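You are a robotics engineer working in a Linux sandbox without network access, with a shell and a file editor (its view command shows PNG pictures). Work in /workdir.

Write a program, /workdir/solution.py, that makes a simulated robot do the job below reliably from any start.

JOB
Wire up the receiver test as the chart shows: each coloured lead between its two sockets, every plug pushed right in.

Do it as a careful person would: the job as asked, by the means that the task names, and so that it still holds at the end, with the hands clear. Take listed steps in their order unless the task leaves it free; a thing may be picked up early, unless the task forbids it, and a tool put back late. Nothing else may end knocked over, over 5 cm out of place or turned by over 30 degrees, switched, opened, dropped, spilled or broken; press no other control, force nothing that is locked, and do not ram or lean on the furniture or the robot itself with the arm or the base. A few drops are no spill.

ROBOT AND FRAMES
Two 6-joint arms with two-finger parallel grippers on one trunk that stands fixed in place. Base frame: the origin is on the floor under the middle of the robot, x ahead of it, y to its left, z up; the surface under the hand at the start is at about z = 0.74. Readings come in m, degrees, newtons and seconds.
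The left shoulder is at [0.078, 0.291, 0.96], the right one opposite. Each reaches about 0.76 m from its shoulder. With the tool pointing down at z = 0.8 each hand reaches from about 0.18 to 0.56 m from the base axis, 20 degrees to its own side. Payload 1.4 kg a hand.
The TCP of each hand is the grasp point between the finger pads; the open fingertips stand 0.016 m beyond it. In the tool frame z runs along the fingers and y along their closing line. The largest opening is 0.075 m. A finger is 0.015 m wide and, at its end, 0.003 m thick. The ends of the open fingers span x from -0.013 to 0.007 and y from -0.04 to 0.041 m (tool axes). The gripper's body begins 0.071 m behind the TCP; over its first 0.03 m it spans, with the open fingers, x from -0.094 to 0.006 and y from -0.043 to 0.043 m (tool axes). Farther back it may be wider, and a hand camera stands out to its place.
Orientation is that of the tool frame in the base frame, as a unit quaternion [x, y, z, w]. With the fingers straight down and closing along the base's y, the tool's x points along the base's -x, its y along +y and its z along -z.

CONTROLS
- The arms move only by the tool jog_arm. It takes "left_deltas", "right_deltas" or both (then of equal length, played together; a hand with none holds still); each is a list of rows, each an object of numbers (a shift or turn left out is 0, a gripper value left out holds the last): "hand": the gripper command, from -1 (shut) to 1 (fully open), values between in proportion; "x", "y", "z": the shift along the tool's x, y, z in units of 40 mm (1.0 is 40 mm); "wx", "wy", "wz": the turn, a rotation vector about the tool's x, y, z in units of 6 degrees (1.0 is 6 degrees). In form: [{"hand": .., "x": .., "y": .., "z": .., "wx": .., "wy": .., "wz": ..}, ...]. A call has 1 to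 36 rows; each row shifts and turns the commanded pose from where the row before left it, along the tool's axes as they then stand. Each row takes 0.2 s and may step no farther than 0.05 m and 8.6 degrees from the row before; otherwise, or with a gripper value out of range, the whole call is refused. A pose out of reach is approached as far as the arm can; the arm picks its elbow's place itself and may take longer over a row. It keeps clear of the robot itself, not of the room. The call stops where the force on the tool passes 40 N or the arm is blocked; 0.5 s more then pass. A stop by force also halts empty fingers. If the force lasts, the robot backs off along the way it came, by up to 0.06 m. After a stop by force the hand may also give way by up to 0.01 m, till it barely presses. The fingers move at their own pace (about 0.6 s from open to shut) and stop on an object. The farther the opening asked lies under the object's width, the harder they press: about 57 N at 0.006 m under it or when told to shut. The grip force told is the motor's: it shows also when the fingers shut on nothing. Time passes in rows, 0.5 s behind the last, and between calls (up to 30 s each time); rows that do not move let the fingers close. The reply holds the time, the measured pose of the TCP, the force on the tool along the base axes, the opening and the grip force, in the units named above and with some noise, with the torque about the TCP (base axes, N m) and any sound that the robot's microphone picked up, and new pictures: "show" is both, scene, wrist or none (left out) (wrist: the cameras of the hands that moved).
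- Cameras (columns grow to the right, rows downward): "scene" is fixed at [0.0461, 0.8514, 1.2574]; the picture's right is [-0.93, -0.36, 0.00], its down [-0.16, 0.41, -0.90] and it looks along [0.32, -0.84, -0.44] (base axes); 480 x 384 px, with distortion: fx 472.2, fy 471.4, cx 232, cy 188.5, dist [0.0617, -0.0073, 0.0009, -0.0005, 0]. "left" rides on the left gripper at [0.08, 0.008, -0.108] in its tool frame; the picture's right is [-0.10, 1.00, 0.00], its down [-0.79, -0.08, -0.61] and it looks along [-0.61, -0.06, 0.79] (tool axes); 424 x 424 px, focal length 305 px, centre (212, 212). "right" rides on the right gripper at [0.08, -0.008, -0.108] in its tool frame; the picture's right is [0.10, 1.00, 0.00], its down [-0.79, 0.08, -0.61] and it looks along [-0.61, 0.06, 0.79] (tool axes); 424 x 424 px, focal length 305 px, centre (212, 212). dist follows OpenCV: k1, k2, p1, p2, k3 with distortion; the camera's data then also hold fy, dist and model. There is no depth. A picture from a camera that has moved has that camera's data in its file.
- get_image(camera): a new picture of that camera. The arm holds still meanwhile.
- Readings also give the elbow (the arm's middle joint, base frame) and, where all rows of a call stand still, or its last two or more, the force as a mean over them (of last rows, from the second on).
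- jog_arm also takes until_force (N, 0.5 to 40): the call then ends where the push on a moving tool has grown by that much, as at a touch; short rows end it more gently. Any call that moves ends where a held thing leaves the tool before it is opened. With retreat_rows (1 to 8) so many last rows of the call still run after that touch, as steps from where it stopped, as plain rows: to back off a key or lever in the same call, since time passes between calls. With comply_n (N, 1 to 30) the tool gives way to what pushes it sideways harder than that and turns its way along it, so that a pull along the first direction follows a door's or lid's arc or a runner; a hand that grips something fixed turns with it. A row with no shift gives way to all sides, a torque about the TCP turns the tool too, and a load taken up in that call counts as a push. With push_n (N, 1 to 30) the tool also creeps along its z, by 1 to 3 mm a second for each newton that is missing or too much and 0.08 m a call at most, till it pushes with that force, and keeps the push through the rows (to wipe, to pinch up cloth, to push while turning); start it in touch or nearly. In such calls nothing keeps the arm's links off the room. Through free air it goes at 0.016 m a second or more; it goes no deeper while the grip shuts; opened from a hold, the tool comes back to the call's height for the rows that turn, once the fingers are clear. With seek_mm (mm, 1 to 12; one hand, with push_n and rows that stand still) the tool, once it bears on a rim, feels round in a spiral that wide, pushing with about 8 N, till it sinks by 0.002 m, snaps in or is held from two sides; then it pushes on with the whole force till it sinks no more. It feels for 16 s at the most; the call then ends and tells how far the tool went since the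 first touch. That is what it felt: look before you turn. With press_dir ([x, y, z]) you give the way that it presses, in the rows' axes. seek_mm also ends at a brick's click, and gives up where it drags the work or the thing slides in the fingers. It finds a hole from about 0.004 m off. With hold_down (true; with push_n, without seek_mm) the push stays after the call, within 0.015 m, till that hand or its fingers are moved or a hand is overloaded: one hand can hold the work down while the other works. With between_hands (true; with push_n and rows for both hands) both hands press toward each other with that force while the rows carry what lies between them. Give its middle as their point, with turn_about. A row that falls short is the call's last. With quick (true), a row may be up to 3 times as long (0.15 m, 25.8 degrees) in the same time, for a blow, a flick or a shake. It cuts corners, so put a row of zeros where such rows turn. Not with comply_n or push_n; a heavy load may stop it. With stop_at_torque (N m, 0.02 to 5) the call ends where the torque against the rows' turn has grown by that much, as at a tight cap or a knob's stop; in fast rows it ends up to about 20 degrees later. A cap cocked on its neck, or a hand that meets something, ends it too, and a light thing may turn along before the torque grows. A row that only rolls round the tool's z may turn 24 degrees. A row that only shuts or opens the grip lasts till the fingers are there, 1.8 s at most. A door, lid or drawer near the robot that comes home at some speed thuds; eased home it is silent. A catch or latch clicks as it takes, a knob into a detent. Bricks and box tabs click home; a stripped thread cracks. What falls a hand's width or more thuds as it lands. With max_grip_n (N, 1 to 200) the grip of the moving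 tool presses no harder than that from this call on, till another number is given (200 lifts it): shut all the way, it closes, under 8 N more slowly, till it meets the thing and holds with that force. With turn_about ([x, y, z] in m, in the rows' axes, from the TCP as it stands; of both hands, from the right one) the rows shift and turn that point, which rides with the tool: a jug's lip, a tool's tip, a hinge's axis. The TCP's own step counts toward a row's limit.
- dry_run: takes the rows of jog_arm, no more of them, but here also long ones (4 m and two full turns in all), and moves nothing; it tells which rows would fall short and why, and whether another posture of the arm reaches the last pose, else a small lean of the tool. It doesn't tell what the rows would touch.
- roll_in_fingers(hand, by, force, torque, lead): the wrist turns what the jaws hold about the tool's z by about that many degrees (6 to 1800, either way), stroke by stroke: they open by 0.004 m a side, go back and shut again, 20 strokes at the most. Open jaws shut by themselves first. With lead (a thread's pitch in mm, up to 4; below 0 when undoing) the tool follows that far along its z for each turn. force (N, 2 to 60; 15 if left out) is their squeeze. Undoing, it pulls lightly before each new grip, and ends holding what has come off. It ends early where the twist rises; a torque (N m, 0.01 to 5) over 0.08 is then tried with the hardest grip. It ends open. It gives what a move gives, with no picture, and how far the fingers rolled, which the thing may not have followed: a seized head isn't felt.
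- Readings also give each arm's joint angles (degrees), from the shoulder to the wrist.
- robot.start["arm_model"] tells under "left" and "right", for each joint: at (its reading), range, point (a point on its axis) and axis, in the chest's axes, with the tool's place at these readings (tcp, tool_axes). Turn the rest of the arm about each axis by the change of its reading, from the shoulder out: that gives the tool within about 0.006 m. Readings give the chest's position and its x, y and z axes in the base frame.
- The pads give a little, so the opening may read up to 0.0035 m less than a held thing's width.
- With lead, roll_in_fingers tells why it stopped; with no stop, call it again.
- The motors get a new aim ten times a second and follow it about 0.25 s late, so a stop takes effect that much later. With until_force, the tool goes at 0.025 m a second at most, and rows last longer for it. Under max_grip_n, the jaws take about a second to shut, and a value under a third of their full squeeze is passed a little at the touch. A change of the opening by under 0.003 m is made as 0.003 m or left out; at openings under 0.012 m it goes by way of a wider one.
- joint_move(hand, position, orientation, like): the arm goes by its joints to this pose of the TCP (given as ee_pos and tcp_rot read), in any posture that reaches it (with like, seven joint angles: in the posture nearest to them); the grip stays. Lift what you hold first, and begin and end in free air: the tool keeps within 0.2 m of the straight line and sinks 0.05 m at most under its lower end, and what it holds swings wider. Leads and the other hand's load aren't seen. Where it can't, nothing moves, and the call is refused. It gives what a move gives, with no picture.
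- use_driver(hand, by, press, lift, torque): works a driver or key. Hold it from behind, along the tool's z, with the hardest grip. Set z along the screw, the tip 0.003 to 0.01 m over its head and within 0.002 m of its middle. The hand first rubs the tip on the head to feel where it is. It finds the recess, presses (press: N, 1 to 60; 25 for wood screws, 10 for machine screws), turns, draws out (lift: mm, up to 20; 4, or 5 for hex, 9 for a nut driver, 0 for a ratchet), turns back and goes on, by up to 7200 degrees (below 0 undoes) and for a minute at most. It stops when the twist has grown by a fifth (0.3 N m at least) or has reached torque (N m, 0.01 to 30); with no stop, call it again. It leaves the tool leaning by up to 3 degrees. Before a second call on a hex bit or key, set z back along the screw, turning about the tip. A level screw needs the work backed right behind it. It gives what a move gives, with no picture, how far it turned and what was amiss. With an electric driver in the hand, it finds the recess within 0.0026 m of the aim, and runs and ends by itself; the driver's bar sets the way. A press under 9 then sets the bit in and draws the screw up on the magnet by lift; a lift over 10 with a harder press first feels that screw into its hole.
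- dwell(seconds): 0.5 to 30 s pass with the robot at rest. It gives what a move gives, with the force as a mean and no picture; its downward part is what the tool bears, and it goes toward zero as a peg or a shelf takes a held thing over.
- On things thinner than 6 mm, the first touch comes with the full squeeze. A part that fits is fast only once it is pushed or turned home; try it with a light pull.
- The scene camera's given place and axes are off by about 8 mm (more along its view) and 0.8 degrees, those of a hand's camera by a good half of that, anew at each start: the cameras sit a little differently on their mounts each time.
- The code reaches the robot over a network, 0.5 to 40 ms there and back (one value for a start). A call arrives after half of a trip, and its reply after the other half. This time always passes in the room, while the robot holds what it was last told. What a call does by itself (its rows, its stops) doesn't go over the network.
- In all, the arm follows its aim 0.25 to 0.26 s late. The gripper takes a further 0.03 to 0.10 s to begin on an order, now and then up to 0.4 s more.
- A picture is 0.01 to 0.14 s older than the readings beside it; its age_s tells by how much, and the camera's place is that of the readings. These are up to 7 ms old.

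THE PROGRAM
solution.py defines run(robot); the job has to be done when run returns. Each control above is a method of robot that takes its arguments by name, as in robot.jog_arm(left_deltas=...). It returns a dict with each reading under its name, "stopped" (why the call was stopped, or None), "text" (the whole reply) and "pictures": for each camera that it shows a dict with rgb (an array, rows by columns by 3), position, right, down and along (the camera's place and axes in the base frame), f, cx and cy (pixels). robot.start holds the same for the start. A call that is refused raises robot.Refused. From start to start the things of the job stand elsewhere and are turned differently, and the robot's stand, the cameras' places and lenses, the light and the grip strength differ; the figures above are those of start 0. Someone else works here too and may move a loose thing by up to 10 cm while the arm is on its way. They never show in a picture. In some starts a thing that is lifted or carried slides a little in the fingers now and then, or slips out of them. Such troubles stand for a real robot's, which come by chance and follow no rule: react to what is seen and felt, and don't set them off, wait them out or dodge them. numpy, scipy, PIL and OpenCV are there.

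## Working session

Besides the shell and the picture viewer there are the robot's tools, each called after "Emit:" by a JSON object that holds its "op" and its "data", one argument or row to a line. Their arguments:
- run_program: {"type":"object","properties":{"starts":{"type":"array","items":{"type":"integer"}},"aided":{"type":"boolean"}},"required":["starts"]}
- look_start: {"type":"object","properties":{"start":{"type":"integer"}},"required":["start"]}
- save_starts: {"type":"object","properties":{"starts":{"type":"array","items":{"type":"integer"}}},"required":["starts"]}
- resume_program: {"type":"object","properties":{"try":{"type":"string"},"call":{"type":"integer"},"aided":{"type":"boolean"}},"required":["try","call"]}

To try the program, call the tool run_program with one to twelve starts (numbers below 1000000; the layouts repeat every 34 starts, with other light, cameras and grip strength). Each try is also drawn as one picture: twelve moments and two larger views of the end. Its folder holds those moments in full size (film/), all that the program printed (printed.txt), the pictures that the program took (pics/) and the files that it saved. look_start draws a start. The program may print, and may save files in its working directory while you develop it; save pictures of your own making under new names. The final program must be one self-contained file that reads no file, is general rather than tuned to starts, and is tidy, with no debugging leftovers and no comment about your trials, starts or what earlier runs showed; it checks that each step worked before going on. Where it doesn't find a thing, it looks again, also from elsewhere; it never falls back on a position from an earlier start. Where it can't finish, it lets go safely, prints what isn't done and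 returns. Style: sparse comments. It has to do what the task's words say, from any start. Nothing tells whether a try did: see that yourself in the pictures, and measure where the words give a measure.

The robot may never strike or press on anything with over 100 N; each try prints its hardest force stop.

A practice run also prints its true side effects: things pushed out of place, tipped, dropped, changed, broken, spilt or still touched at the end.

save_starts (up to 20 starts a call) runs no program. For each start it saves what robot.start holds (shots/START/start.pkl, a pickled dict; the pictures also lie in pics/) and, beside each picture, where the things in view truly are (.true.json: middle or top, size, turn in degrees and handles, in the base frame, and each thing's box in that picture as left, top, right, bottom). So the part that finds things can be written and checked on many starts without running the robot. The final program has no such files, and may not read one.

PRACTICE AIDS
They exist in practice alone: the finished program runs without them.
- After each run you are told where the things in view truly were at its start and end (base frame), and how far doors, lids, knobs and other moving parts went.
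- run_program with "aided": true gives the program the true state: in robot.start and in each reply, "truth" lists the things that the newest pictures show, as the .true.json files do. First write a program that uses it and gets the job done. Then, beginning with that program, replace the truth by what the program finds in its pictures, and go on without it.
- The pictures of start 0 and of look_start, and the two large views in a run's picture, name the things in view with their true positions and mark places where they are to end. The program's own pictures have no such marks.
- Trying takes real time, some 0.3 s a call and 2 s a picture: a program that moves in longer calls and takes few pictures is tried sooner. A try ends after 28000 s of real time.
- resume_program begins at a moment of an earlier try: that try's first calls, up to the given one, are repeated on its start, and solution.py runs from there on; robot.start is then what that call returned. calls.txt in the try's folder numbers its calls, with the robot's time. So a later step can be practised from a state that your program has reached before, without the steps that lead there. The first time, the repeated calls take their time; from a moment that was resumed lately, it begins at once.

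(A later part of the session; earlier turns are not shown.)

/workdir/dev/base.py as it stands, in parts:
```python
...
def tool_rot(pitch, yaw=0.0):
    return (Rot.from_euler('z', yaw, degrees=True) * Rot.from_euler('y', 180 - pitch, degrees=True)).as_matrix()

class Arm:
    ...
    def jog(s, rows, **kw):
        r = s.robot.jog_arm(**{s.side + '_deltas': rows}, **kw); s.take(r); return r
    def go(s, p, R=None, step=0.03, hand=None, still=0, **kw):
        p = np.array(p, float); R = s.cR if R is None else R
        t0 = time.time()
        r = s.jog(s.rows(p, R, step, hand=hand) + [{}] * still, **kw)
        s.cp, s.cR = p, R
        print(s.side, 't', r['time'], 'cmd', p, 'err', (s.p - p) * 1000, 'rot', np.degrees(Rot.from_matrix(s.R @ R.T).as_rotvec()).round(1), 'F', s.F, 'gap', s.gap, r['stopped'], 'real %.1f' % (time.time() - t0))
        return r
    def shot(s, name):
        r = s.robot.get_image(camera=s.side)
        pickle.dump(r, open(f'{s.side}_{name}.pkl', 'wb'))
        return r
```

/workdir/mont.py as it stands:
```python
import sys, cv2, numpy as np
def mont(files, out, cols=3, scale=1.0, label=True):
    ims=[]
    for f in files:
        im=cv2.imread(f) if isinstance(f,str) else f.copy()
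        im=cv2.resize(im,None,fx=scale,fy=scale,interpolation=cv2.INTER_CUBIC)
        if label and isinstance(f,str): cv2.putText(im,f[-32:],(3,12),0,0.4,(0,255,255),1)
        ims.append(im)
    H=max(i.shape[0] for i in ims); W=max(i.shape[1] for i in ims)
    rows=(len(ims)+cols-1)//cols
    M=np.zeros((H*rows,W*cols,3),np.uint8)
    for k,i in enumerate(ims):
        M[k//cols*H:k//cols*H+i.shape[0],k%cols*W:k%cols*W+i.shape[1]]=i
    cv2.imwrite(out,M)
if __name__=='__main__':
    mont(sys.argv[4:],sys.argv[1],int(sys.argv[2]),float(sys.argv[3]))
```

View /workdir/v/a.png

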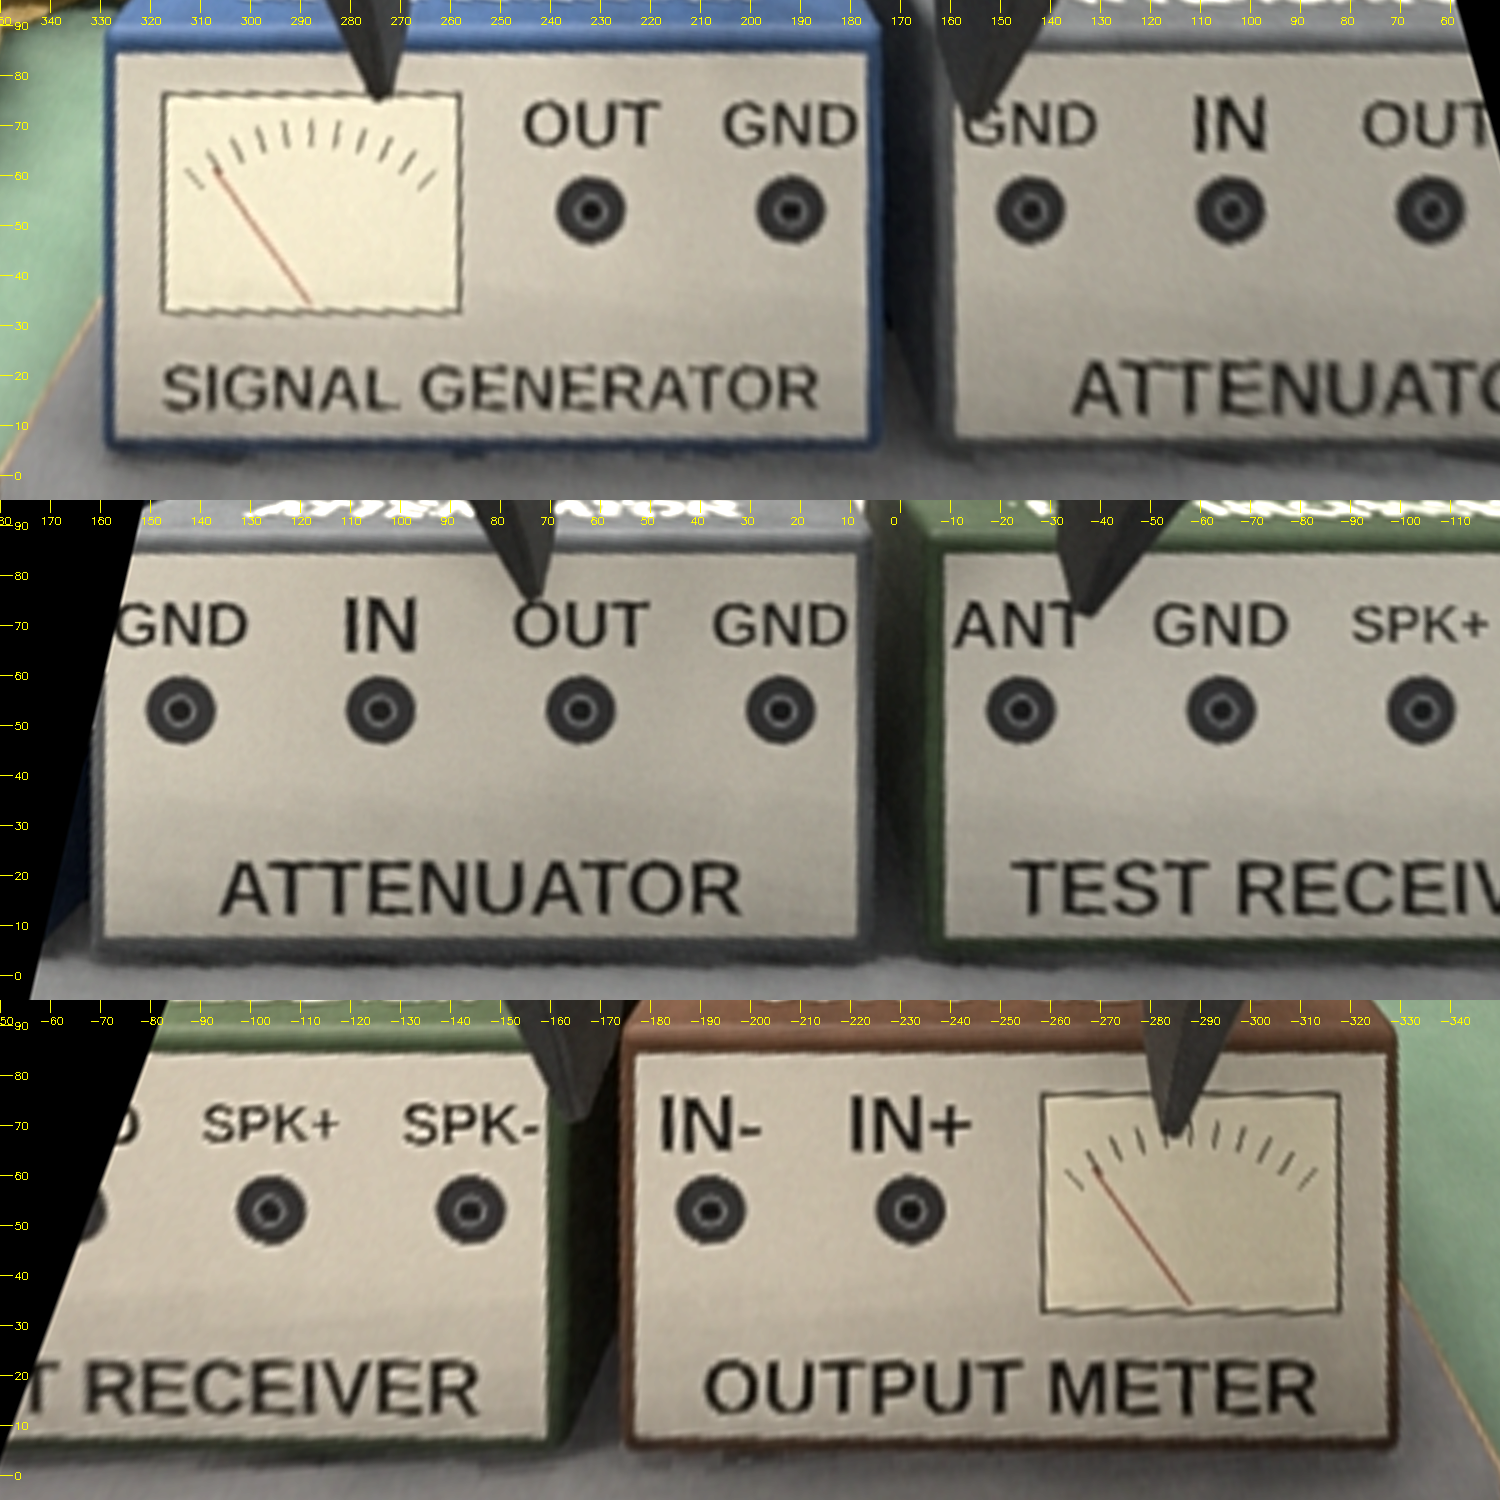

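```bash
cd /workdir/dev
cat > vis0.py <<'E'
from scipy.ndimage import map_coordinates
SV = np.array([.232, .192, .144, .104, .064, .024]); SV = np.r_[SV, -SV[::-1]]
SH = 0.053
def panel_model():
    X, N = [], []
    for v in SV:
        for a in np.arange(16) * np.pi / 8:
            n = np.array([0, np.cos(a), np.sin(a)]); X.append([0, v, SH] + 0.0069 * n); N.append(n)
    for c in (-.252, -.084, .084, .252):
        for t in np.linspace(-.07, .07, 24):
            X += [[0, c + t, .0073], [0, c + t, .0847]]; N += [[0, 0, 1], [0, 0, -1]]
        for z in np.linspace(.012, .08, 12):
            X += [[0, c - .075, z], [0, c + .075, z]]; N += [[0, 1, 0], [0, -1, 0]]
    X, N = np.array(X, float), np.array(N, float)
    return X, np.cross(N, [1, 0, 0]), N
PANEL = panel_model()
def proj(d, p, R, X):
    c = (np.asarray(X) - p) @ R
    return c[..., :2] / c[..., 2:] * d['f'] + [d['cx'], d['cy']]
def cam(d):
    u, _, vt = np.linalg.svd(np.array([d['right'], d['down'], d['along']]).T); return np.array(d['position']), u @ vt
def fix(d, p, R, wide=14):
    g = cv2.GaussianBlur(np.log(d['rgb'][..., 0] + 8.0), (0, 0), 0.8)
    gy, gx = np.gradient(g)
    def geom(p, R):
        X, T, N = PANEL
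        uv = proj(d, p, R, X); t = proj(d, p, R, X + T * 1e-4) - uv; n = np.c_[t[:, 1], -t[:, 0]]; n /= np.linalg.norm(n, axis=1)[:, None]
        n *= np.sign(((proj(d, p, R, X + N * 1e-4) - uv) * n).sum(1))[:, None]
        ok = (uv > 4).all(1) & (uv[:, 0] < 419) & (uv[:, 1] < 320) & ((X - p) @ R[:, 2] > 0.03)
        return X[ok], uv[ok], n[ok]
    X, uv, n = geom(p, R); best = (-1,)
    for dx in range(-wide, wide + 1):
        for dy in range(-wide, wide + 1):
            q = np.clip(np.round(uv + [dx, dy]).astype(int), 0, 423)
            s = np.clip(gx[q[:, 1], q[:, 0]] * n[:, 0] + gy[q[:, 1], q[:, 0]] * n[:, 1], 0, 0.1).sum()
            if s > best[0]: best = (s, dx, dy)
    z = np.median((X - p) @ R[:, 2]); p0, R0 = p, R
    x = np.r_[-R @ [best[1], best[2], 0] * z / d['f'], 0, 0, 0]
    pose = lambda x: (p0 + x[:3], Rot.from_rotvec(x[3:]).as_matrix() @ R0)
    for r in (5, 4, 3, 2, 1.5):
        X, uv, n = geom(*pose(x))
        s = np.arange(-r, r + .01, .25); q = uv[:, None] + n[:, None] * s[:, None]
        gr = np.gradient(map_coordinates(g, [q[..., 1], q[..., 0]], order=3, mode='nearest'), axis=1) * 4
        j = gr.argmax(1); ok = (j > 0) & (j < len(s) - 1) & (gr.max(1) > 0.04)
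        q = (uv + n * s[j][:, None])[ok]; X, n = X[ok], n[ok]
        f = lambda x: np.r_[((proj(d, *pose(x), X) - q) * n).sum(1), x[:3] / 0.01, x[3:] / 0.04]
        for _ in range(3):
            e = f(x); J = np.array([(f(x + 1e-6 * u) - e) / 1e-6 for u in np.eye(6)]).T
            w = 1 / (1 + (e / (r / 4)) ** 2); w[-6:] = 1
            x = x - np.linalg.solve(J.T @ (J * w[:, None]), J.T @ (w * e))
    return (*pose(x), int((np.abs(f(x)[:-6]) < 0.5).sum()))

class Hand(Arm):
    def setup(s, O, yaw, dp, dr):
        s.O = np.array(O); s.B = Rot.from_euler('z', yaw, degrees=True).as_matrix()
        s.dp = np.array(dp) / 1000; s.dR = Rot.from_rotvec(dr, degrees=True).as_matrix(); s.k = 0
    def world(s):
        return (s.p - s.O) @ s.B + s.dp, s.dR @ s.B.T @ s.R
    def look(s, tag=''):
        r = s.robot.get_image(camera=s.side); d = r['pictures'][s.side]; s.truth = r.get('truth')
        cp, cR = cam(d); mp, mR = s.R.T @ (cp - s.p), s.R.T @ cR
        p, R = s.world()
        p2, R2, n = fix(d, p + R @ mp, R @ mR)
        R3 = R2 @ mR.T; p3 = p2 - R3 @ mp
        if n > 40:
            s.dp = p3 - (s.p - s.O) @ s.B; s.dR = R3 @ s.R.T @ s.B
        print('look', s.k, tag, n, 'tcp', p3, 'dp', s.dp * 1000, 'dR', Rot.from_matrix(s.dR).as_rotvec(degrees=True).round(2))
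        pickle.dump(dict(pic=d, cam=(p2, R2), r={k: v for k, v in s.r.items() if k != 'pictures'}, truth=s.truth), open(f'{s.side}_{s.k:03d}.pkl', 'wb')); s.k += 1
        return d
    def to(s, p, R, settle=0, **kw):
        pr, Rr = s.O + s.B @ (np.array(p) - s.dp), s.B @ s.dR.T @ R
        r = s.go(pr, Rr, **kw)
        for _ in range(settle):
            e = pr - s.p
            if np.linalg.norm(e) < 0.0006: break
            r = s.go(s.cp + 0.8 * e, Rr)
        return r
    def plugs(s, colour):
        return [((np.array(t['centre']) - s.O) @ s.B * 1000, t['yaw'], t['tilt']) for t in s.truth if t['name'] == colour + ' banana plug']
E
cat > e2.py <<'E'
def run(robot):
    L, Rr = Hand(robot, 'left'), Hand(robot, 'right')
    L.setup([0.392, 0.0267, 0.75], -0.35, [-3, -1, 7], [0.8, -0.6, -2.4])
    L.go([0.33, 0.2, 0.9], tool_rot(0), hand=-0.6)
    Rr.go([0.30, -0.12, 0.95], tool_rot(0))
    R = tool_rot(50, 90)
    Rr.go([0.33, -0.02, 0.93], R); Rr.shot('side')
    L.go([0.33, 0.2, 0.9], tool_rot(0), hand=1); Rr.shot('side2')
    Rr.go([0.30, -0.3, 1.0], tool_rot(0))
    P = tool_rot(28)
    L.to([-0.07, 0.246, 0.06], P, hand=0.0, still=1); L.look()
    L.to([-0.068, 0.246, 0.03], P, settle=2); L.look()
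    L.to([-0.068, 0.246, 0.02], P, settle=2); L.look()
    for k in range(7):
        L.go(L.cp + [0, 0, -0.002], still=3); print(L.world()[0] * 1000)
    L.look()
    L.go(L.cp + [0, 0, 0.004], still=3); print(L.world()[0] * 1000)
    r = L.jog([{'hand': -1}]); print(r['text']); L.look('shut'); print(L.plugs('red'))
    L.to([-0.068, 0.246, 0.06], P, settle=2); L.look('up'); print(L.plugs('red'))
    robot.get_image(camera='scene')
    L.to([-0.05, 0.232, 0.058], P, settle=2); L.look('front'); print(L.plugs('red'))
    robot.get_image(camera='scene')
E
cat base.py vis0.py e2.py > ../solution.py
```

```text
(no output)
```

Emit:
{"op": "run_program", "data": {
  "starts": [0],
  "aided": true
}}

```text
start 0: the program ran to its end; ended at 34 s after 38 calls; force stops 1, the hardest at 42 N; side effects: wire red lead b is still touched; picture: runs/004_start0/film.png
truly, at the start (base frame, m): red test lead middle [0.244, 0.302, 0.753]; red banana plug middle [0.332, 0.331, 0.756], turned -90.0 degrees; red banana plug middle [0.331, 0.273, 0.756], turned -90.0 degrees; black test lead middle [0.243, 0.082, 0.753]; black banana plug middle [0.33, 0.111, 0.756], turned -90.0 degrees; black banana plug middle [0.33, 0.053, 0.756], turned -90.0 degrees; yellow test lead middle [0.243, 0.192, 0.753]; yellow banana plug middle [0.331, 0.221, 0.756], turned -90.0 degrees; yellow banana plug middle [0.331, 0.163, 0.756], turned -90.0 degrees; green test lead middle [0.241, -0.138, 0.753]; green banana plug middle [0.329, -0.109, 0.756], turned -90.0 degrees; green banana plug middle [0.329, -0.167, 0.756], turned -90.0 degrees; blue test lead middle [0.242, -0.028, 0.753]; blue banana plug middle [0.33, 0.001, 0.756], turned -90.0 degrees; blue banana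 plug middle [0.329, -0.057, 0.756], turned -90.0 degrees; white test lead middle [0.241, -0.248, 0.753]
truly, at the end (base frame, m): red test lead middle [0.255, 0.282, 0.765]; red banana plug middle [0.333, 0.33, 0.756], turned -82.0 degrees; red banana plug middle [0.348, 0.258, 0.79], turned -90.0 degrees; black test lead middle [0.243, 0.082, 0.753]; black banana plug middle [0.33, 0.111, 0.756], turned -90.0 degrees; black banana plug middle [0.33, 0.053, 0.756], turned -90.0 degrees; yellow test lead middle [0.243, 0.192, 0.753]; yellow banana plug middle [0.331, 0.221, 0.756], turned -90.0 degrees; yellow banana plug middle [0.331, 0.163, 0.756], turned -90.0 degrees; green test lead middle [0.241, -0.138, 0.753]; green banana plug middle [0.329, -0.109, 0.756], turned -90.0 degrees; green banana plug middle [0.329, -0.167, 0.756], turned -90.0 degrees; blue test lead middle [0.242, -0.028, 0.753]; blue banana plug middle [0.33, 0.001, 0.756], turned -90.0 degrees; blue banana plug middle [0.329, -0.057, 0.756], turned -90.0 degrees; white test lead middle [0.241, -0.248, 0.753]
51   0.9622  9.1633] dR [ 0.97  0.03 -2.44]
left t 28.3 cmd [0.3244 0.2713 0.7468] err [ 3.5076  1.1992 17.8313] rot [ 0.  -1.   0.1] F [-2.3  0.6  7.9] gap 0.0375 None real 1.6
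[-67.2513 246.3661  23.7633]
time: 29.3
left_ee_pos: [0.3282, 0.2727, 0.7648]
left_tcp_rot: [-0.02, 0.968, -0.003, 0.25]
left_contact_force: [-1.0, 0.0, 2.1]
left_mean force: [-1.27, 0.01, 3.08]
left_torque: [0.02, 0.03, 0.02]
left_finger_gap: 0.0109
left_finger_force: 56.8
left_joint angles: [6.6, 11.5, 0.0, 154.1, -14.5, 93.4, 8.1]
left_elbow: [0.1321, 0.2921, 1.219]
right_ee_pos: [0.2984, -0.2987, 1.0003]
right_tcp_rot: [-0.002, 1.0, 0.003, 0.002]
right_contact_force: [0.2, -0.5, 0.7]
right_mean force: [-0.2, 0.07, -0.07]
right_torque: [0.01, 0.01, 0.0]
right_finger_gap: 0.075
right_finger_force: 0.0
right_joint angles: [0.1, 2.2, 0.0, 97.8, 79.9, 89.6, -0.1]
right_elbow: [0.0902, -0.3, 1.2241]
left joints allow a turn about the tool's z of: [130.0, -110.0]
chest position: [-0.0, 0.0001, 0.9598]
chest axes: [[1.0, 0.0, 0.0], [0.0, 1.0, 0.0], [0.0, 0.0, 1.0]]
stops so far: 1, the hardest at 42 N
look 4 shut 68 tcp [-0.0668  0.2464  0.0233] dp [-1.5088  0.7987  8.4958] dR [ 0.96 -0.22 -2.62]
[(array([-61.8577, 303.9278,   6.    ]), -90.0, 90), (array([-61.5034, 245.9289,   6.    ]), -90.0, 90)]
left t 30.2 cmd [0.327  0.2723 0.8015] err [-1.4079  1.5971 12.1958] rot [ 0.2 -0.1  0. ] F [-1.2 -0.4 -0.9] gap 0.0109 None real 1.7
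left t 31.0 cmd [0.3281 0.271  0.7917] err [ 2.5658  1.4748 16.9524] rot [ 0.1 -0.7 -0.1] F [-0.8  0.1  0.2] gap 0.0109 None real 1.2
left t 31.7 cmd [0.3252 0.2709 0.786 ] err [ 2.6195  1.5324 16.4091] rot [ 0.1 -0.6 -0.1] F [-0.3 -0.2  0.3] gap 0.0109 None real 1.1
look 5 up 101 tcp [-0.0668  0.247   0.0615] dp [-1.123   1.6497  9.1084] dR [ 0.87  0.32 -2.51]
[(array([-61.8577, 303.9278,   6.    ]), -90.0, 90), (array([-62.5034, 245.9228,  43.    ]), -90.0, 89)]
left t 32.5 cmd [0.3445 0.2573 0.7989] err [ 1.769   1.5554 15.0084] rot [-0.1 -0.8 -0.2] F [-0.6  0.7  0.9] gap 0.0109 None real 1.5
left t 33.2 cmd [0.3431 0.2561 0.7869] err [ 3.2842  1.0998 17.1151] rot [-0.1 -0.6 -0.3] F [ 0.  -0.2  0.7] gap 0.0109 None real 1.3
left t 33.9 cmd [0.3416 0.2562 0.7828] err [ 3.3794  1.2841 16.5018] rot [ 0.1 -0.6 -0.2] F [ 0.1  0.7 -0.6] gap 0.0109 None real 1.3
look 6 front 110 tcp [-0.0499  0.2321  0.0578] dp [-1.4747  1.5851  8.5392] dR [ 0.91  0.34 -2.31]
[(array([-60.8516, 302.9339,   6.    ]), -82.0, 90), (array([-45.4121, 231.0269,  40.    ]), -90.0, 90)]
```

```bash
cd /workdir; grep -E "^(left t|right t|look|\[)" runs/004_start0/printed.txt | head -36 | cut -c1-150; P=runs/004_start0/pics; ls $P/*.png | xargs -n1 basename | tr '\n' ' '; python3 mont.py v/a.png 3 1.4 $(ls $P/*_right.png | tail -2) $(ls $P/*_left.png | tail -5) $(ls $P/*_scene.png | tail -2)
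```

```text
left t 1.3 cmd [0.33 0.2  0.9 ] err [ 1.2 -2.   3. ] rot [ 0.1 -0.8 -0.1] F [0.5 0.  0.5] gap 0.0148 None real 0.6
right t 2.6 cmd [ 0.3  -0.12  0.95] err [-1.  2. -2.] rot [-0.1  0.7  0.1] F [0.9 2.1 0.1] gap 0.075 None real 0.6
right t 6.6 cmd [ 0.33 -0.02  0.93] err [-0.5 -0.1  3.4] rot [ 0.  -0.3 -0.1] F [ 0.2  0.2 -0.6] gap 0.075 None real 1.7
left t 7.7 cmd [0.33 0.2  0.9 ] err [ 0.5 -2.4  1.5] rot [-0.2 -0.3 -0.1] F [0.1 0.  0.3] gap 0.0746 None real 0.6
right t 11.7 cmd [ 0.3 -0.3  1. ] err [-2.2  1.6 -0.1] rot [0.3 0.  0.5] F [-2.1 -0.3 -1.4] gap 0.075 None real 1.8
left t 13.4 cmd [0.3265 0.2741 0.803 ] err [-0.3101 -1.0047  0.2   ] rot [-0.3  0.4  0.1] F [ 1.3 -0.5 -0.6] gap 0.0377 None real 1.1
look 0  99 tcp [-0.0682  0.2462  0.0616] dp [-0.9433  0.2279  8.3714] dR [ 0.86  0.18 -2.61]
left t 14.4 cmd [0.3264 0.2729 0.7716] err [1.3541 0.4229 2.3714] rot [-0.3 -0.1 -0.1] F [ 0.  -0.3  0.5] gap 0.0377 None real 0.5
left t 15.1 cmd [0.3254 0.2725 0.7697] err [ 0.3374 -0.0388  2.1686] rot [-0.3  0.  -0.2] F [0.  0.1 1.3] gap 0.0377 None real 0.4
left t 15.8 cmd [0.326  0.2728 0.7695] err [-0.8593 -0.0405  1.3857] rot [-0.3  0.3 -0.2] F [ 0.4 -0.2  0.7] gap 0.0377 None real 0.3
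look 1  64 tcp [-0.0695  0.2469  0.0294] dp [-1.1467  1.2189  8.5044] dR [ 0.92  0.03 -2.38]
left t 16.6 cmd [0.3266 0.2719 0.7615] err [1.4568 0.4151 3.0044] rot [-0.2 -0.4  0.1] F [-3.1  0.   8. ] gap 0.0375 None real 0.5
left t 17.3 cmd [0.3255 0.2716 0.7591] err [2.5222 0.6471 5.3078] rot [-0.1 -0.4  0.1] F [-2.   0.6  8.1] gap 0.0375 None real 0.8
left t 18.0 cmd [0.3244 0.2713 0.7568] err [3.6076 0.8992 7.3313] rot [ 0.1 -0.7  0. ] F [-6.3  0.5 17.8] gap 0.0375 None real 1.0
look 2  60 tcp [-0.0671  0.2466  0.0233] dp [-1.5817  1.5197  9.2394] dR [ 0.98 -0.   -2.37]
left t 19.4 cmd [0.3244 0.2713 0.7548] err [3.7076 0.6992 9.3313] rot [-0.1 -0.9  0.1] F [-8.7  1.4 22.3] gap 0.0375 None real 1.3
[-66.9789 246.4248  23.3394]
left t 20.7 cmd [0.3244 0.2713 0.7528] err [ 3.7076  0.5992 11.3313] rot [ 0.1 -0.9  0. ] F [-8.   1.7 22.8] gap 0.0375 None real 1.3
[-66.9783 246.3248  23.3394]
left t 22.0 cmd [0.3244 0.2713 0.7508] err [ 3.7076  0.5992 13.1313] rot [ 0.1 -0.9  0. ] F [-10.7   2.2  27.9] gap 0.0375 None real 1.4
[-66.9783 246.3248  23.1394]
left t 23.3 cmd [0.3244 0.2713 0.7488] err [ 2.6076  0.6992 13.5313] rot [ 0.2 -0.7  0. ] F [-13.4   1.4  31.8] gap 0.0375 None real 1.3
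[-68.0789 246.4181  21.5394]
left t 24.3 cmd [0.3244 0.2713 0.7468] err [ 3.3076  1.2992 17.8313] rot [ 0.  -0.9  0.1] F [-1.8 -0.1  4.1] gap 0.0377 stopped in row 3 (left hand): 
[-67.3826 247.0223  23.8394]
left t 25.6 cmd [0.3244 0.2713 0.7448] err [ 3.5076  1.1992 19.7313] rot [ 0.  -1.   0.1] F [-4.6  1.4 10.2] gap 0.0375 None real 1.5
[-67.182  246.9235  23.7394]
left t 27.0 cmd [0.3244 0.2713 0.7428] err [ 3.5076  1.1992 21.5313] rot [ 0.  -1.   0.1] F [-5.5  0.8 15. ] gap 0.0375 None real 1.3
[-67.182  246.9235  23.5394]
look 3  57 tcp [-0.0673  0.2464  0.0235] dp [-1.651   0.9622  9.1633] dR [ 0.97  0.03 -2.44]
left t 28.3 cmd [0.3244 0.2713 0.7468] err [ 3.5076  1.1992 17.8313] rot [ 0.  -1.   0.1] F [-2.3  0.6  7.9] gap 0.0375 None real 1.6
[-67.2513 246.3661  23.7633]
look 4 shut 68 tcp [-0.0668  0.2464  0.0233] dp [-1.5088  0.7987  8.4958] dR [ 0.96 -0.22 -2.62]
[(array([-61.8577, 303.9278,   6.    ]), -90.0, 90), (array([-61.5034, 245.9289,   6.    ]), -90.0, 90)]
left t 30.2 cmd [0.327  0.2723 0.8015] err [-1.4079  1.5971 12.1958] rot [ 0.2 -0.1  0. ] F [-1.2 -0.4 -0.9] gap 0.0109 None real 1.7
left t 31.0 cmd [0.3281 0.271  0.7917] err [ 2.5658  1.4748 16.9524] rot [ 0.1 -0.7 -0.1] F [-0.8  0.1  0.2] gap 0.0109 None real 1.2
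000_left.png 000_right.png 000_scene.png 005_right.png 007_right.png 011_left.png 015_left.png 020_left.png 029_left.png 033_left.png 037_left.png 038_scene.png 042_left.png 043_scene.png 
```

View /workdir/v/a.png

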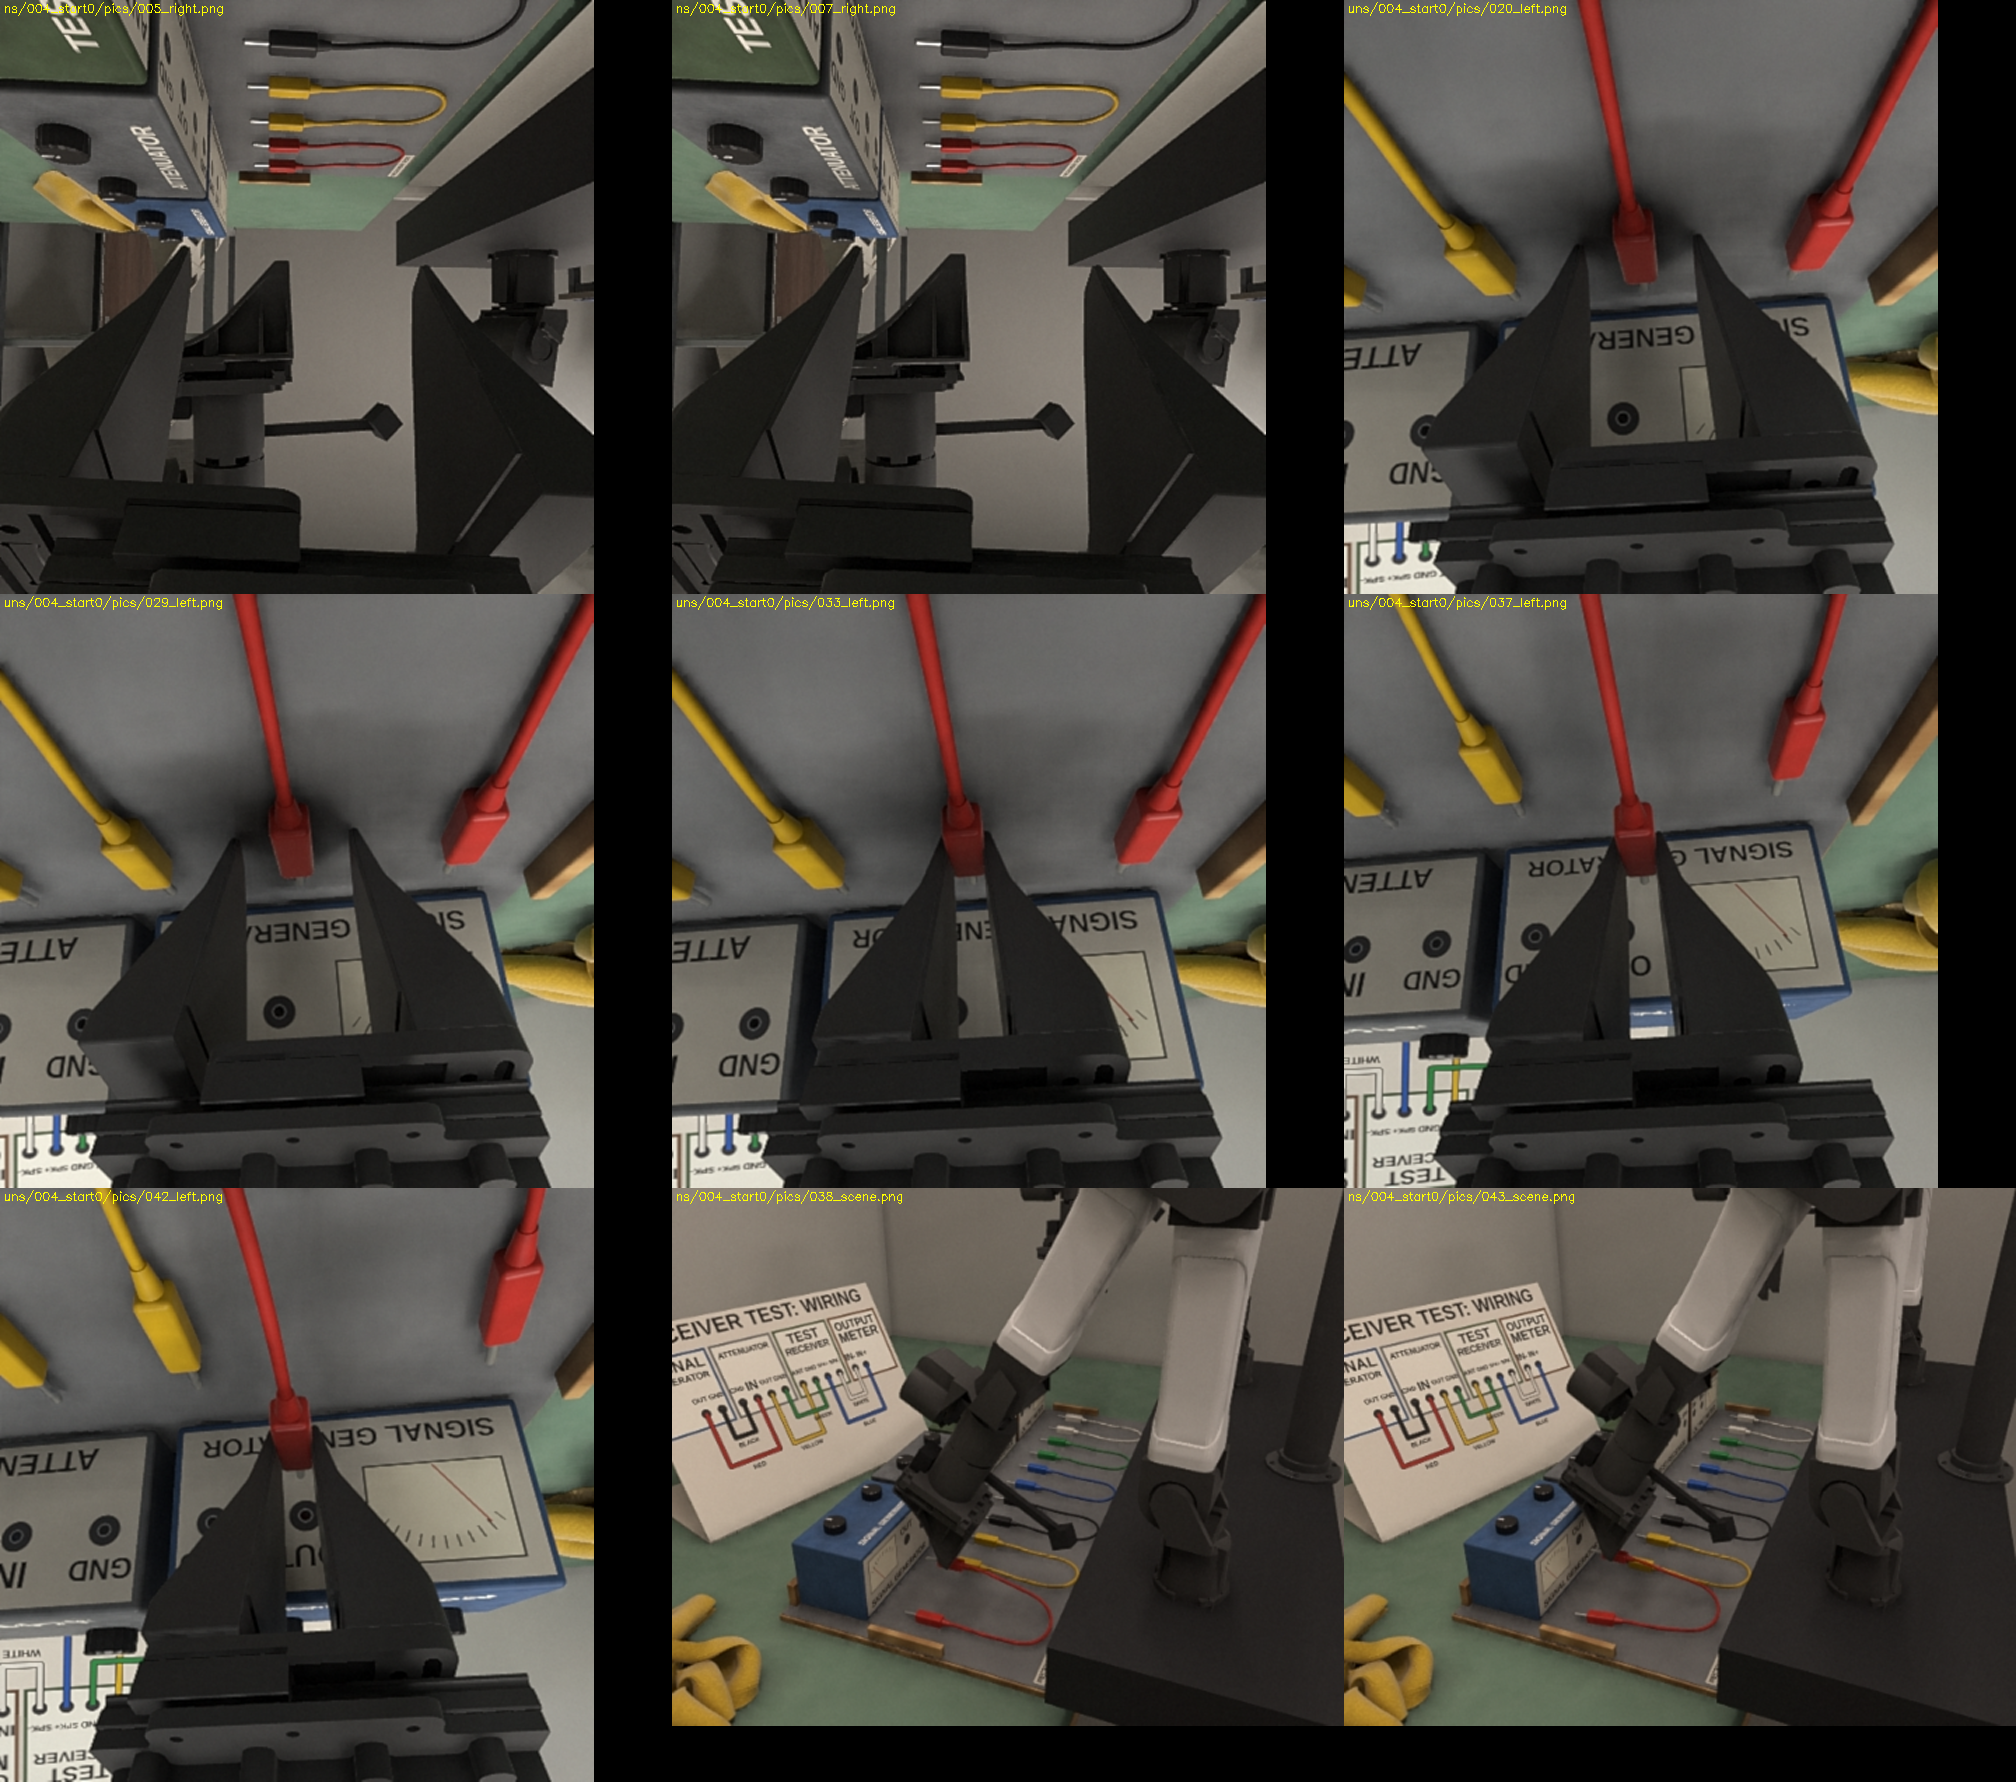

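```bash
cd /workdir/dev; cat > e3.py <<'E'
def brief(r):
    print('   ', r['stopped'], '|', [l for l in r['text'].split('\n') if not l.startswith(('right', 'chest', 'left_j', 'left_el', 'left joints', 'left_tcp'))])
def run(robot):
    L = Hand(robot, 'left')
    L.setup([0.392, 0.0267, 0.75], -0.35, [-1.47, 1.58, 8.54], [0.91, 0.34, -2.31])
    P = tool_rot(28)
    L.look(); print(L.plugs('red'))
    L.to([-0.05, 0.233, 0.0708], P, settle=3); L.look(); print(L.plugs('red'))
    L.to([-0.038, 0.233, 0.0708], P, settle=3); L.look(); print(L.plugs('red'))
    p, R = L.world()
    dirn = R.T @ [1, 0, 0]
    r = L.jog([{}] * 3, push_n=15, seek_mm=4, press_dir=[float(a) for a in dirn]); brief(r)
    L.look(); print(L.plugs('red'))
    robot.get_image(camera='scene')
    r = L.jog([{}] * 5, push_n=25, press_dir=[float(a) for a in dirn]); brief(r)
    L.look(); print(L.plugs('red'))
    r = L.jog([{'hand': -0.35}] + [{}] * 2); brief(r)
    L.cp, L.cR = L.p.copy(), L.R.copy()
    L.look(); print(L.plugs('red'))
    L.go(L.cp + [-0.02, 0, 0.03]); L.look(); print(L.plugs('red'))
    L.go(L.cp + [-0.02, 0, 0.08], tool_rot(0), hand=1); L.look(); print(L.plugs('red'))
E
cat base.py vis0.py e3.py > ../solution.py; tail -2 ../runs/004_start0/calls.txt
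```

```text
37 33.9 s get_image
38 34.0 s get_image
```

Emit:
{"op": "resume_program", "data": {
  "try": "runs/004_start0",
  "call": 36,
  "aided": true
}}

```text
start 0: the program ran to its end; ended at 63 s after 22 calls; force stops 1, the hardest at 42 N; side effects: none; picture: runs/005_start0/film.png
truly, at the start (base frame, m): red test lead middle [0.244, 0.302, 0.753]; red banana plug middle [0.332, 0.331, 0.756], turned -90.0 degrees; red banana plug middle [0.331, 0.273, 0.756], turned -90.0 degrees; black test lead middle [0.243, 0.082, 0.753]; black banana plug middle [0.33, 0.111, 0.756], turned -90.0 degrees; black banana plug middle [0.33, 0.053, 0.756], turned -90.0 degrees; yellow test lead middle [0.243, 0.192, 0.753]; yellow banana plug middle [0.331, 0.221, 0.756], turned -90.0 degrees; yellow banana plug middle [0.331, 0.163, 0.756], turned -90.0 degrees; green test lead middle [0.241, -0.138, 0.753]; green banana plug middle [0.329, -0.109, 0.756], turned -90.0 degrees; green banana plug middle [0.329, -0.167, 0.756], turned -90.0 degrees; blue test lead middle [0.242, -0.028, 0.753]; blue banana plug middle [0.33, 0.001, 0.756], turned -90.0 degrees; blue banana plug middle [0.329, -0.057, 0.756], turned -90.0 degrees; white test lead middle [0.241, -0.248, 0.753]
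truly, at the end (base frame, m): red test lead middle [0.27, 0.267, 0.753]; red banana plug middle [0.336, 0.331, 0.756], turned -68.0 degrees; red banana plug middle [0.366, 0.267, 0.756], turned -71.0 degrees; black test lead middle [0.243, 0.082, 0.753]; black banana plug middle [0.33, 0.111, 0.756], turned -91.0 degrees; black banana plug middle [0.33, 0.053, 0.756], turned -90.0 degrees; yellow test lead middle [0.243, 0.192, 0.753]; yellow banana plug middle [0.331, 0.221, 0.756], turned -91.0 degrees; yellow banana plug middle [0.331, 0.163, 0.756], turned -90.0 degrees; green test lead middle [0.241, -0.138, 0.753]; green banana plug middle [0.329, -0.109, 0.756], turned -90.0 degrees; green banana plug middle [0.329, -0.167, 0.756], turned -90.0 degrees; blue test lead middle [0.242, -0.028, 0.753]; blue banana plug middle [0.33, 0.001, 0.756], turned -90.0 degrees; blue banana plug middle [0.329, -0.057, 0.756], turned -90.0 degrees; white test lead middle [0.241, -0.248, 0.753]
9
left t 39.8 cmd [0.3594 0.2606 0.8145] err [-1.3161 -1.1535 -1.498 ] rot [ 0.  -0.1  0.4] F [-0.9 -0.2 -0.7] gap 0.0109 None real 1.0
look 2  114 tcp [-0.0367  0.2326  0.0712] dp [-1.3522  0.0743  8.1532] dR [ 0.93  0.1  -2.51]
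[(array([-59.8578, 303.94  ,   7.    ]), -77.0, 90), (array([-32.4185, 232.1063,  54.    ]), -90.0, 89)]
    None | ['time: 57.8', 'left_ee_pos: [0.3707, 0.2597, 0.819]', 'left_contact_force: [-10.3, -0.2, 7.7]', 'left_mean force: [-8.2, -1.27, 3.71]', 'left_torque: [-0.02, -0.1, -0.04]', 'left_finger_gap: 0.0109', 'left_finger_force: 57.2', 'the left tool went since the first touch: [0.0051, 0.0007, 0.006]', 'stops so far: 1, the hardest at 42 N']
look 3  115 tcp [-0.0258  0.2329  0.0762] dp [-3.1187  0.0071  7.1589] dR [ 0.28 -0.04 -2.69]
[(array([-59.8761, 306.94  ,   8.    ]), -69.0, 90), (array([-24.4186, 232.1552,  59.    ]), -91.0, 76)]
    None | ['time: 59.4', 'left_ee_pos: [0.3705, 0.2598, 0.8211]', 'left_contact_force: [-16.4, -1.7, 12.0]', 'left_mean force: [-17.21, -0.02, 11.71]', 'left_torque: [0.08, -0.61, 0.1]', 'left_finger_gap: 0.0109', 'left_finger_force: 57.0', 'stops so far: 1, the hardest at 42 N']
look 4  108 tcp [-0.0266  0.2325  0.078 ] dp [-3.6347 -0.4701  6.8841] dR [ 0.06  0.04 -2.62]
[(array([-58.8761, 306.9461,   9.    ]), -66.0, 88), (array([-26.4186, 232.143 ,  61.    ]), -90.0, 71)]
    None | ['time: 60.8', 'left_ee_pos: [0.3707, 0.2554, 0.8214]', 'left_contact_force: [-16.1, -3.1, 12.4]', 'left_mean force: [-16.33, -2.41, 12.64]', 'left_torque: [0.24, -0.59, 0.14]', 'left_finger_gap: 0.0237', 'left_finger_force: 0.0', 'stops so far: 1, the hardest at 42 N']
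look 5  114 tcp [-0.0262  0.2277  0.0784] dp [-3.477  -0.8441  7.025 ] dR [ 0.02  0.07 -2.65]
[(array([-57.8578, 303.9522,   6.    ]), -68.0, 90), (array([-27.4674, 240.1367,   6.    ]), -71.0, 90)]
left t 61.7 cmd [0.3507 0.2554 0.8514] err [ 26.    2.2 -20.8] rot [ 0.4 -5.8  0.4] F [-4.7 -1.1 -1.7] gap 0.0238 None real 1.2
look 6  121 tcp [-0.0197  0.2305  0.0864] dp [-3.0138 -0.2811  5.7995] dR [ 0.31 -0.13 -2.53]
[(array([-57.8578, 303.9522,   6.    ]), -68.0, 90), (array([-27.4674, 240.1367,   6.    ]), -71.0, 90)]
left t 62.9 cmd [0.3307 0.2554 0.9314] err [ 50.6   4.4 -13.6] rot [  0.8 -17.    1.3] F [ 0.   0.  -1.2] gap 0.075 None real 1.4
look 7  142 tcp [-0.0127  0.2348  0.1735] dp [-0.5819  1.7417  5.7001] dR [ 0.23 -0.47 -2.23]
[(array([-57.8578, 303.9522,   6.    ]), -68.0, 90), (array([-27.4674, 240.1367,   6.    ]), -71.0, 90)]
```

```bash
cd /workdir; head -14 runs/005_start0/printed.txt | cut -c1-150; P=runs/005_start0/pics; ls $P/*.png | xargs -n1 basename | tr '\n' ' '; python3 mont.py v/a.png 3 1.3 $(ls $P/*_left.png | tail -6|head -5) $(ls $P/*_scene.png | tail -1)
```

```text
look 0  110 tcp [-0.0497  0.2323  0.0583] dp [-1.4742  1.5958  8.7647] dR [ 0.93  0.25 -2.29]
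[(array([-60.8516, 302.9339,   6.    ]), -82.0, 90), (array([-45.4121, 231.0269,  40.    ]), -90.0, 90)]
left t 34.7 cmd [0.3449 0.2584 0.812 ] err [-6.3886  0.8037 -6.3353] rot [0.2 1.  0.4] F [-0.4 -0.3 -2.5] gap 0.0109 None real 1.2
left t 35.4 cmd [0.35   0.2578 0.8171] err [-3.6996  0.4467 -5.3035] rot [0.1 0.5 0.3] F [-1.2 -0.5 -1.1] gap 0.0109 None real 1.4
left t 36.1 cmd [0.3489 0.2579 0.8173] err [-2.7705  0.1897 -5.3918] rot [0.2 0.5 0.4] F [ 0.9 -0.6 -0.3] gap 0.0109 None real 1.1
left t 36.9 cmd [0.3479 0.2581 0.8174] err [-1.1014 -0.0473 -3.8   ] rot [0.1 0.1 0.3] F [ 0.1 -0.1 -0.3] gap 0.0109 None real 0.9
look 1  128 tcp [-0.0478  0.2322  0.0718] dp [-1.2344  1.0751  8.23  ] dR [ 0.87  0.1  -2.49]
[(array([-60.8578, 303.9339,   7.    ]), -81.0, 90), (array([-43.4121, 231.0391,  54.    ]), -90.0, 89)]
left t 37.6 cmd [0.3567 0.2588 0.8126] err [-5.7518 -0.1452 -3.47  ] rot [0.3 0.6 0.2] F [-1.4 -0.5  0.9] gap 0.0109 None real 1.2
left t 38.4 cmd [0.3613 0.259  0.8153] err [-3.4532 -1.2613 -2.246 ] rot [ 0.  -0.1  0.2] F [-0.7  1.3 -0.4] gap 0.0109 None real 1.3
left t 39.1 cmd [0.3603 0.2599 0.8149] err [-2.5347 -1.8774 -1.822 ] rot [ 0.  -0.1  0.4] F [-0.9 -1.   0.4] gap 0.0109 None real 0.9
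left t 39.8 cmd [0.3594 0.2606 0.8145] err [-1.3161 -1.1535 -1.498 ] rot [ 0.  -0.1  0.4] F [-0.9 -0.2 -0.7] gap 0.0109 None real 1.0
look 2  114 tcp [-0.0367  0.2326  0.0712] dp [-1.3522  0.0743  8.1532] dR [ 0.93  0.1  -2.51]
[(array([-59.8578, 303.94  ,   7.    ]), -77.0, 90), (array([-32.4185, 232.1063,  54.    ]), -90.0, 89)]
043_left.png 049_left.png 055_left.png 058_left.png 059_scene.png 061_left.png 063_left.png 065_left.png 068_left.png 
```

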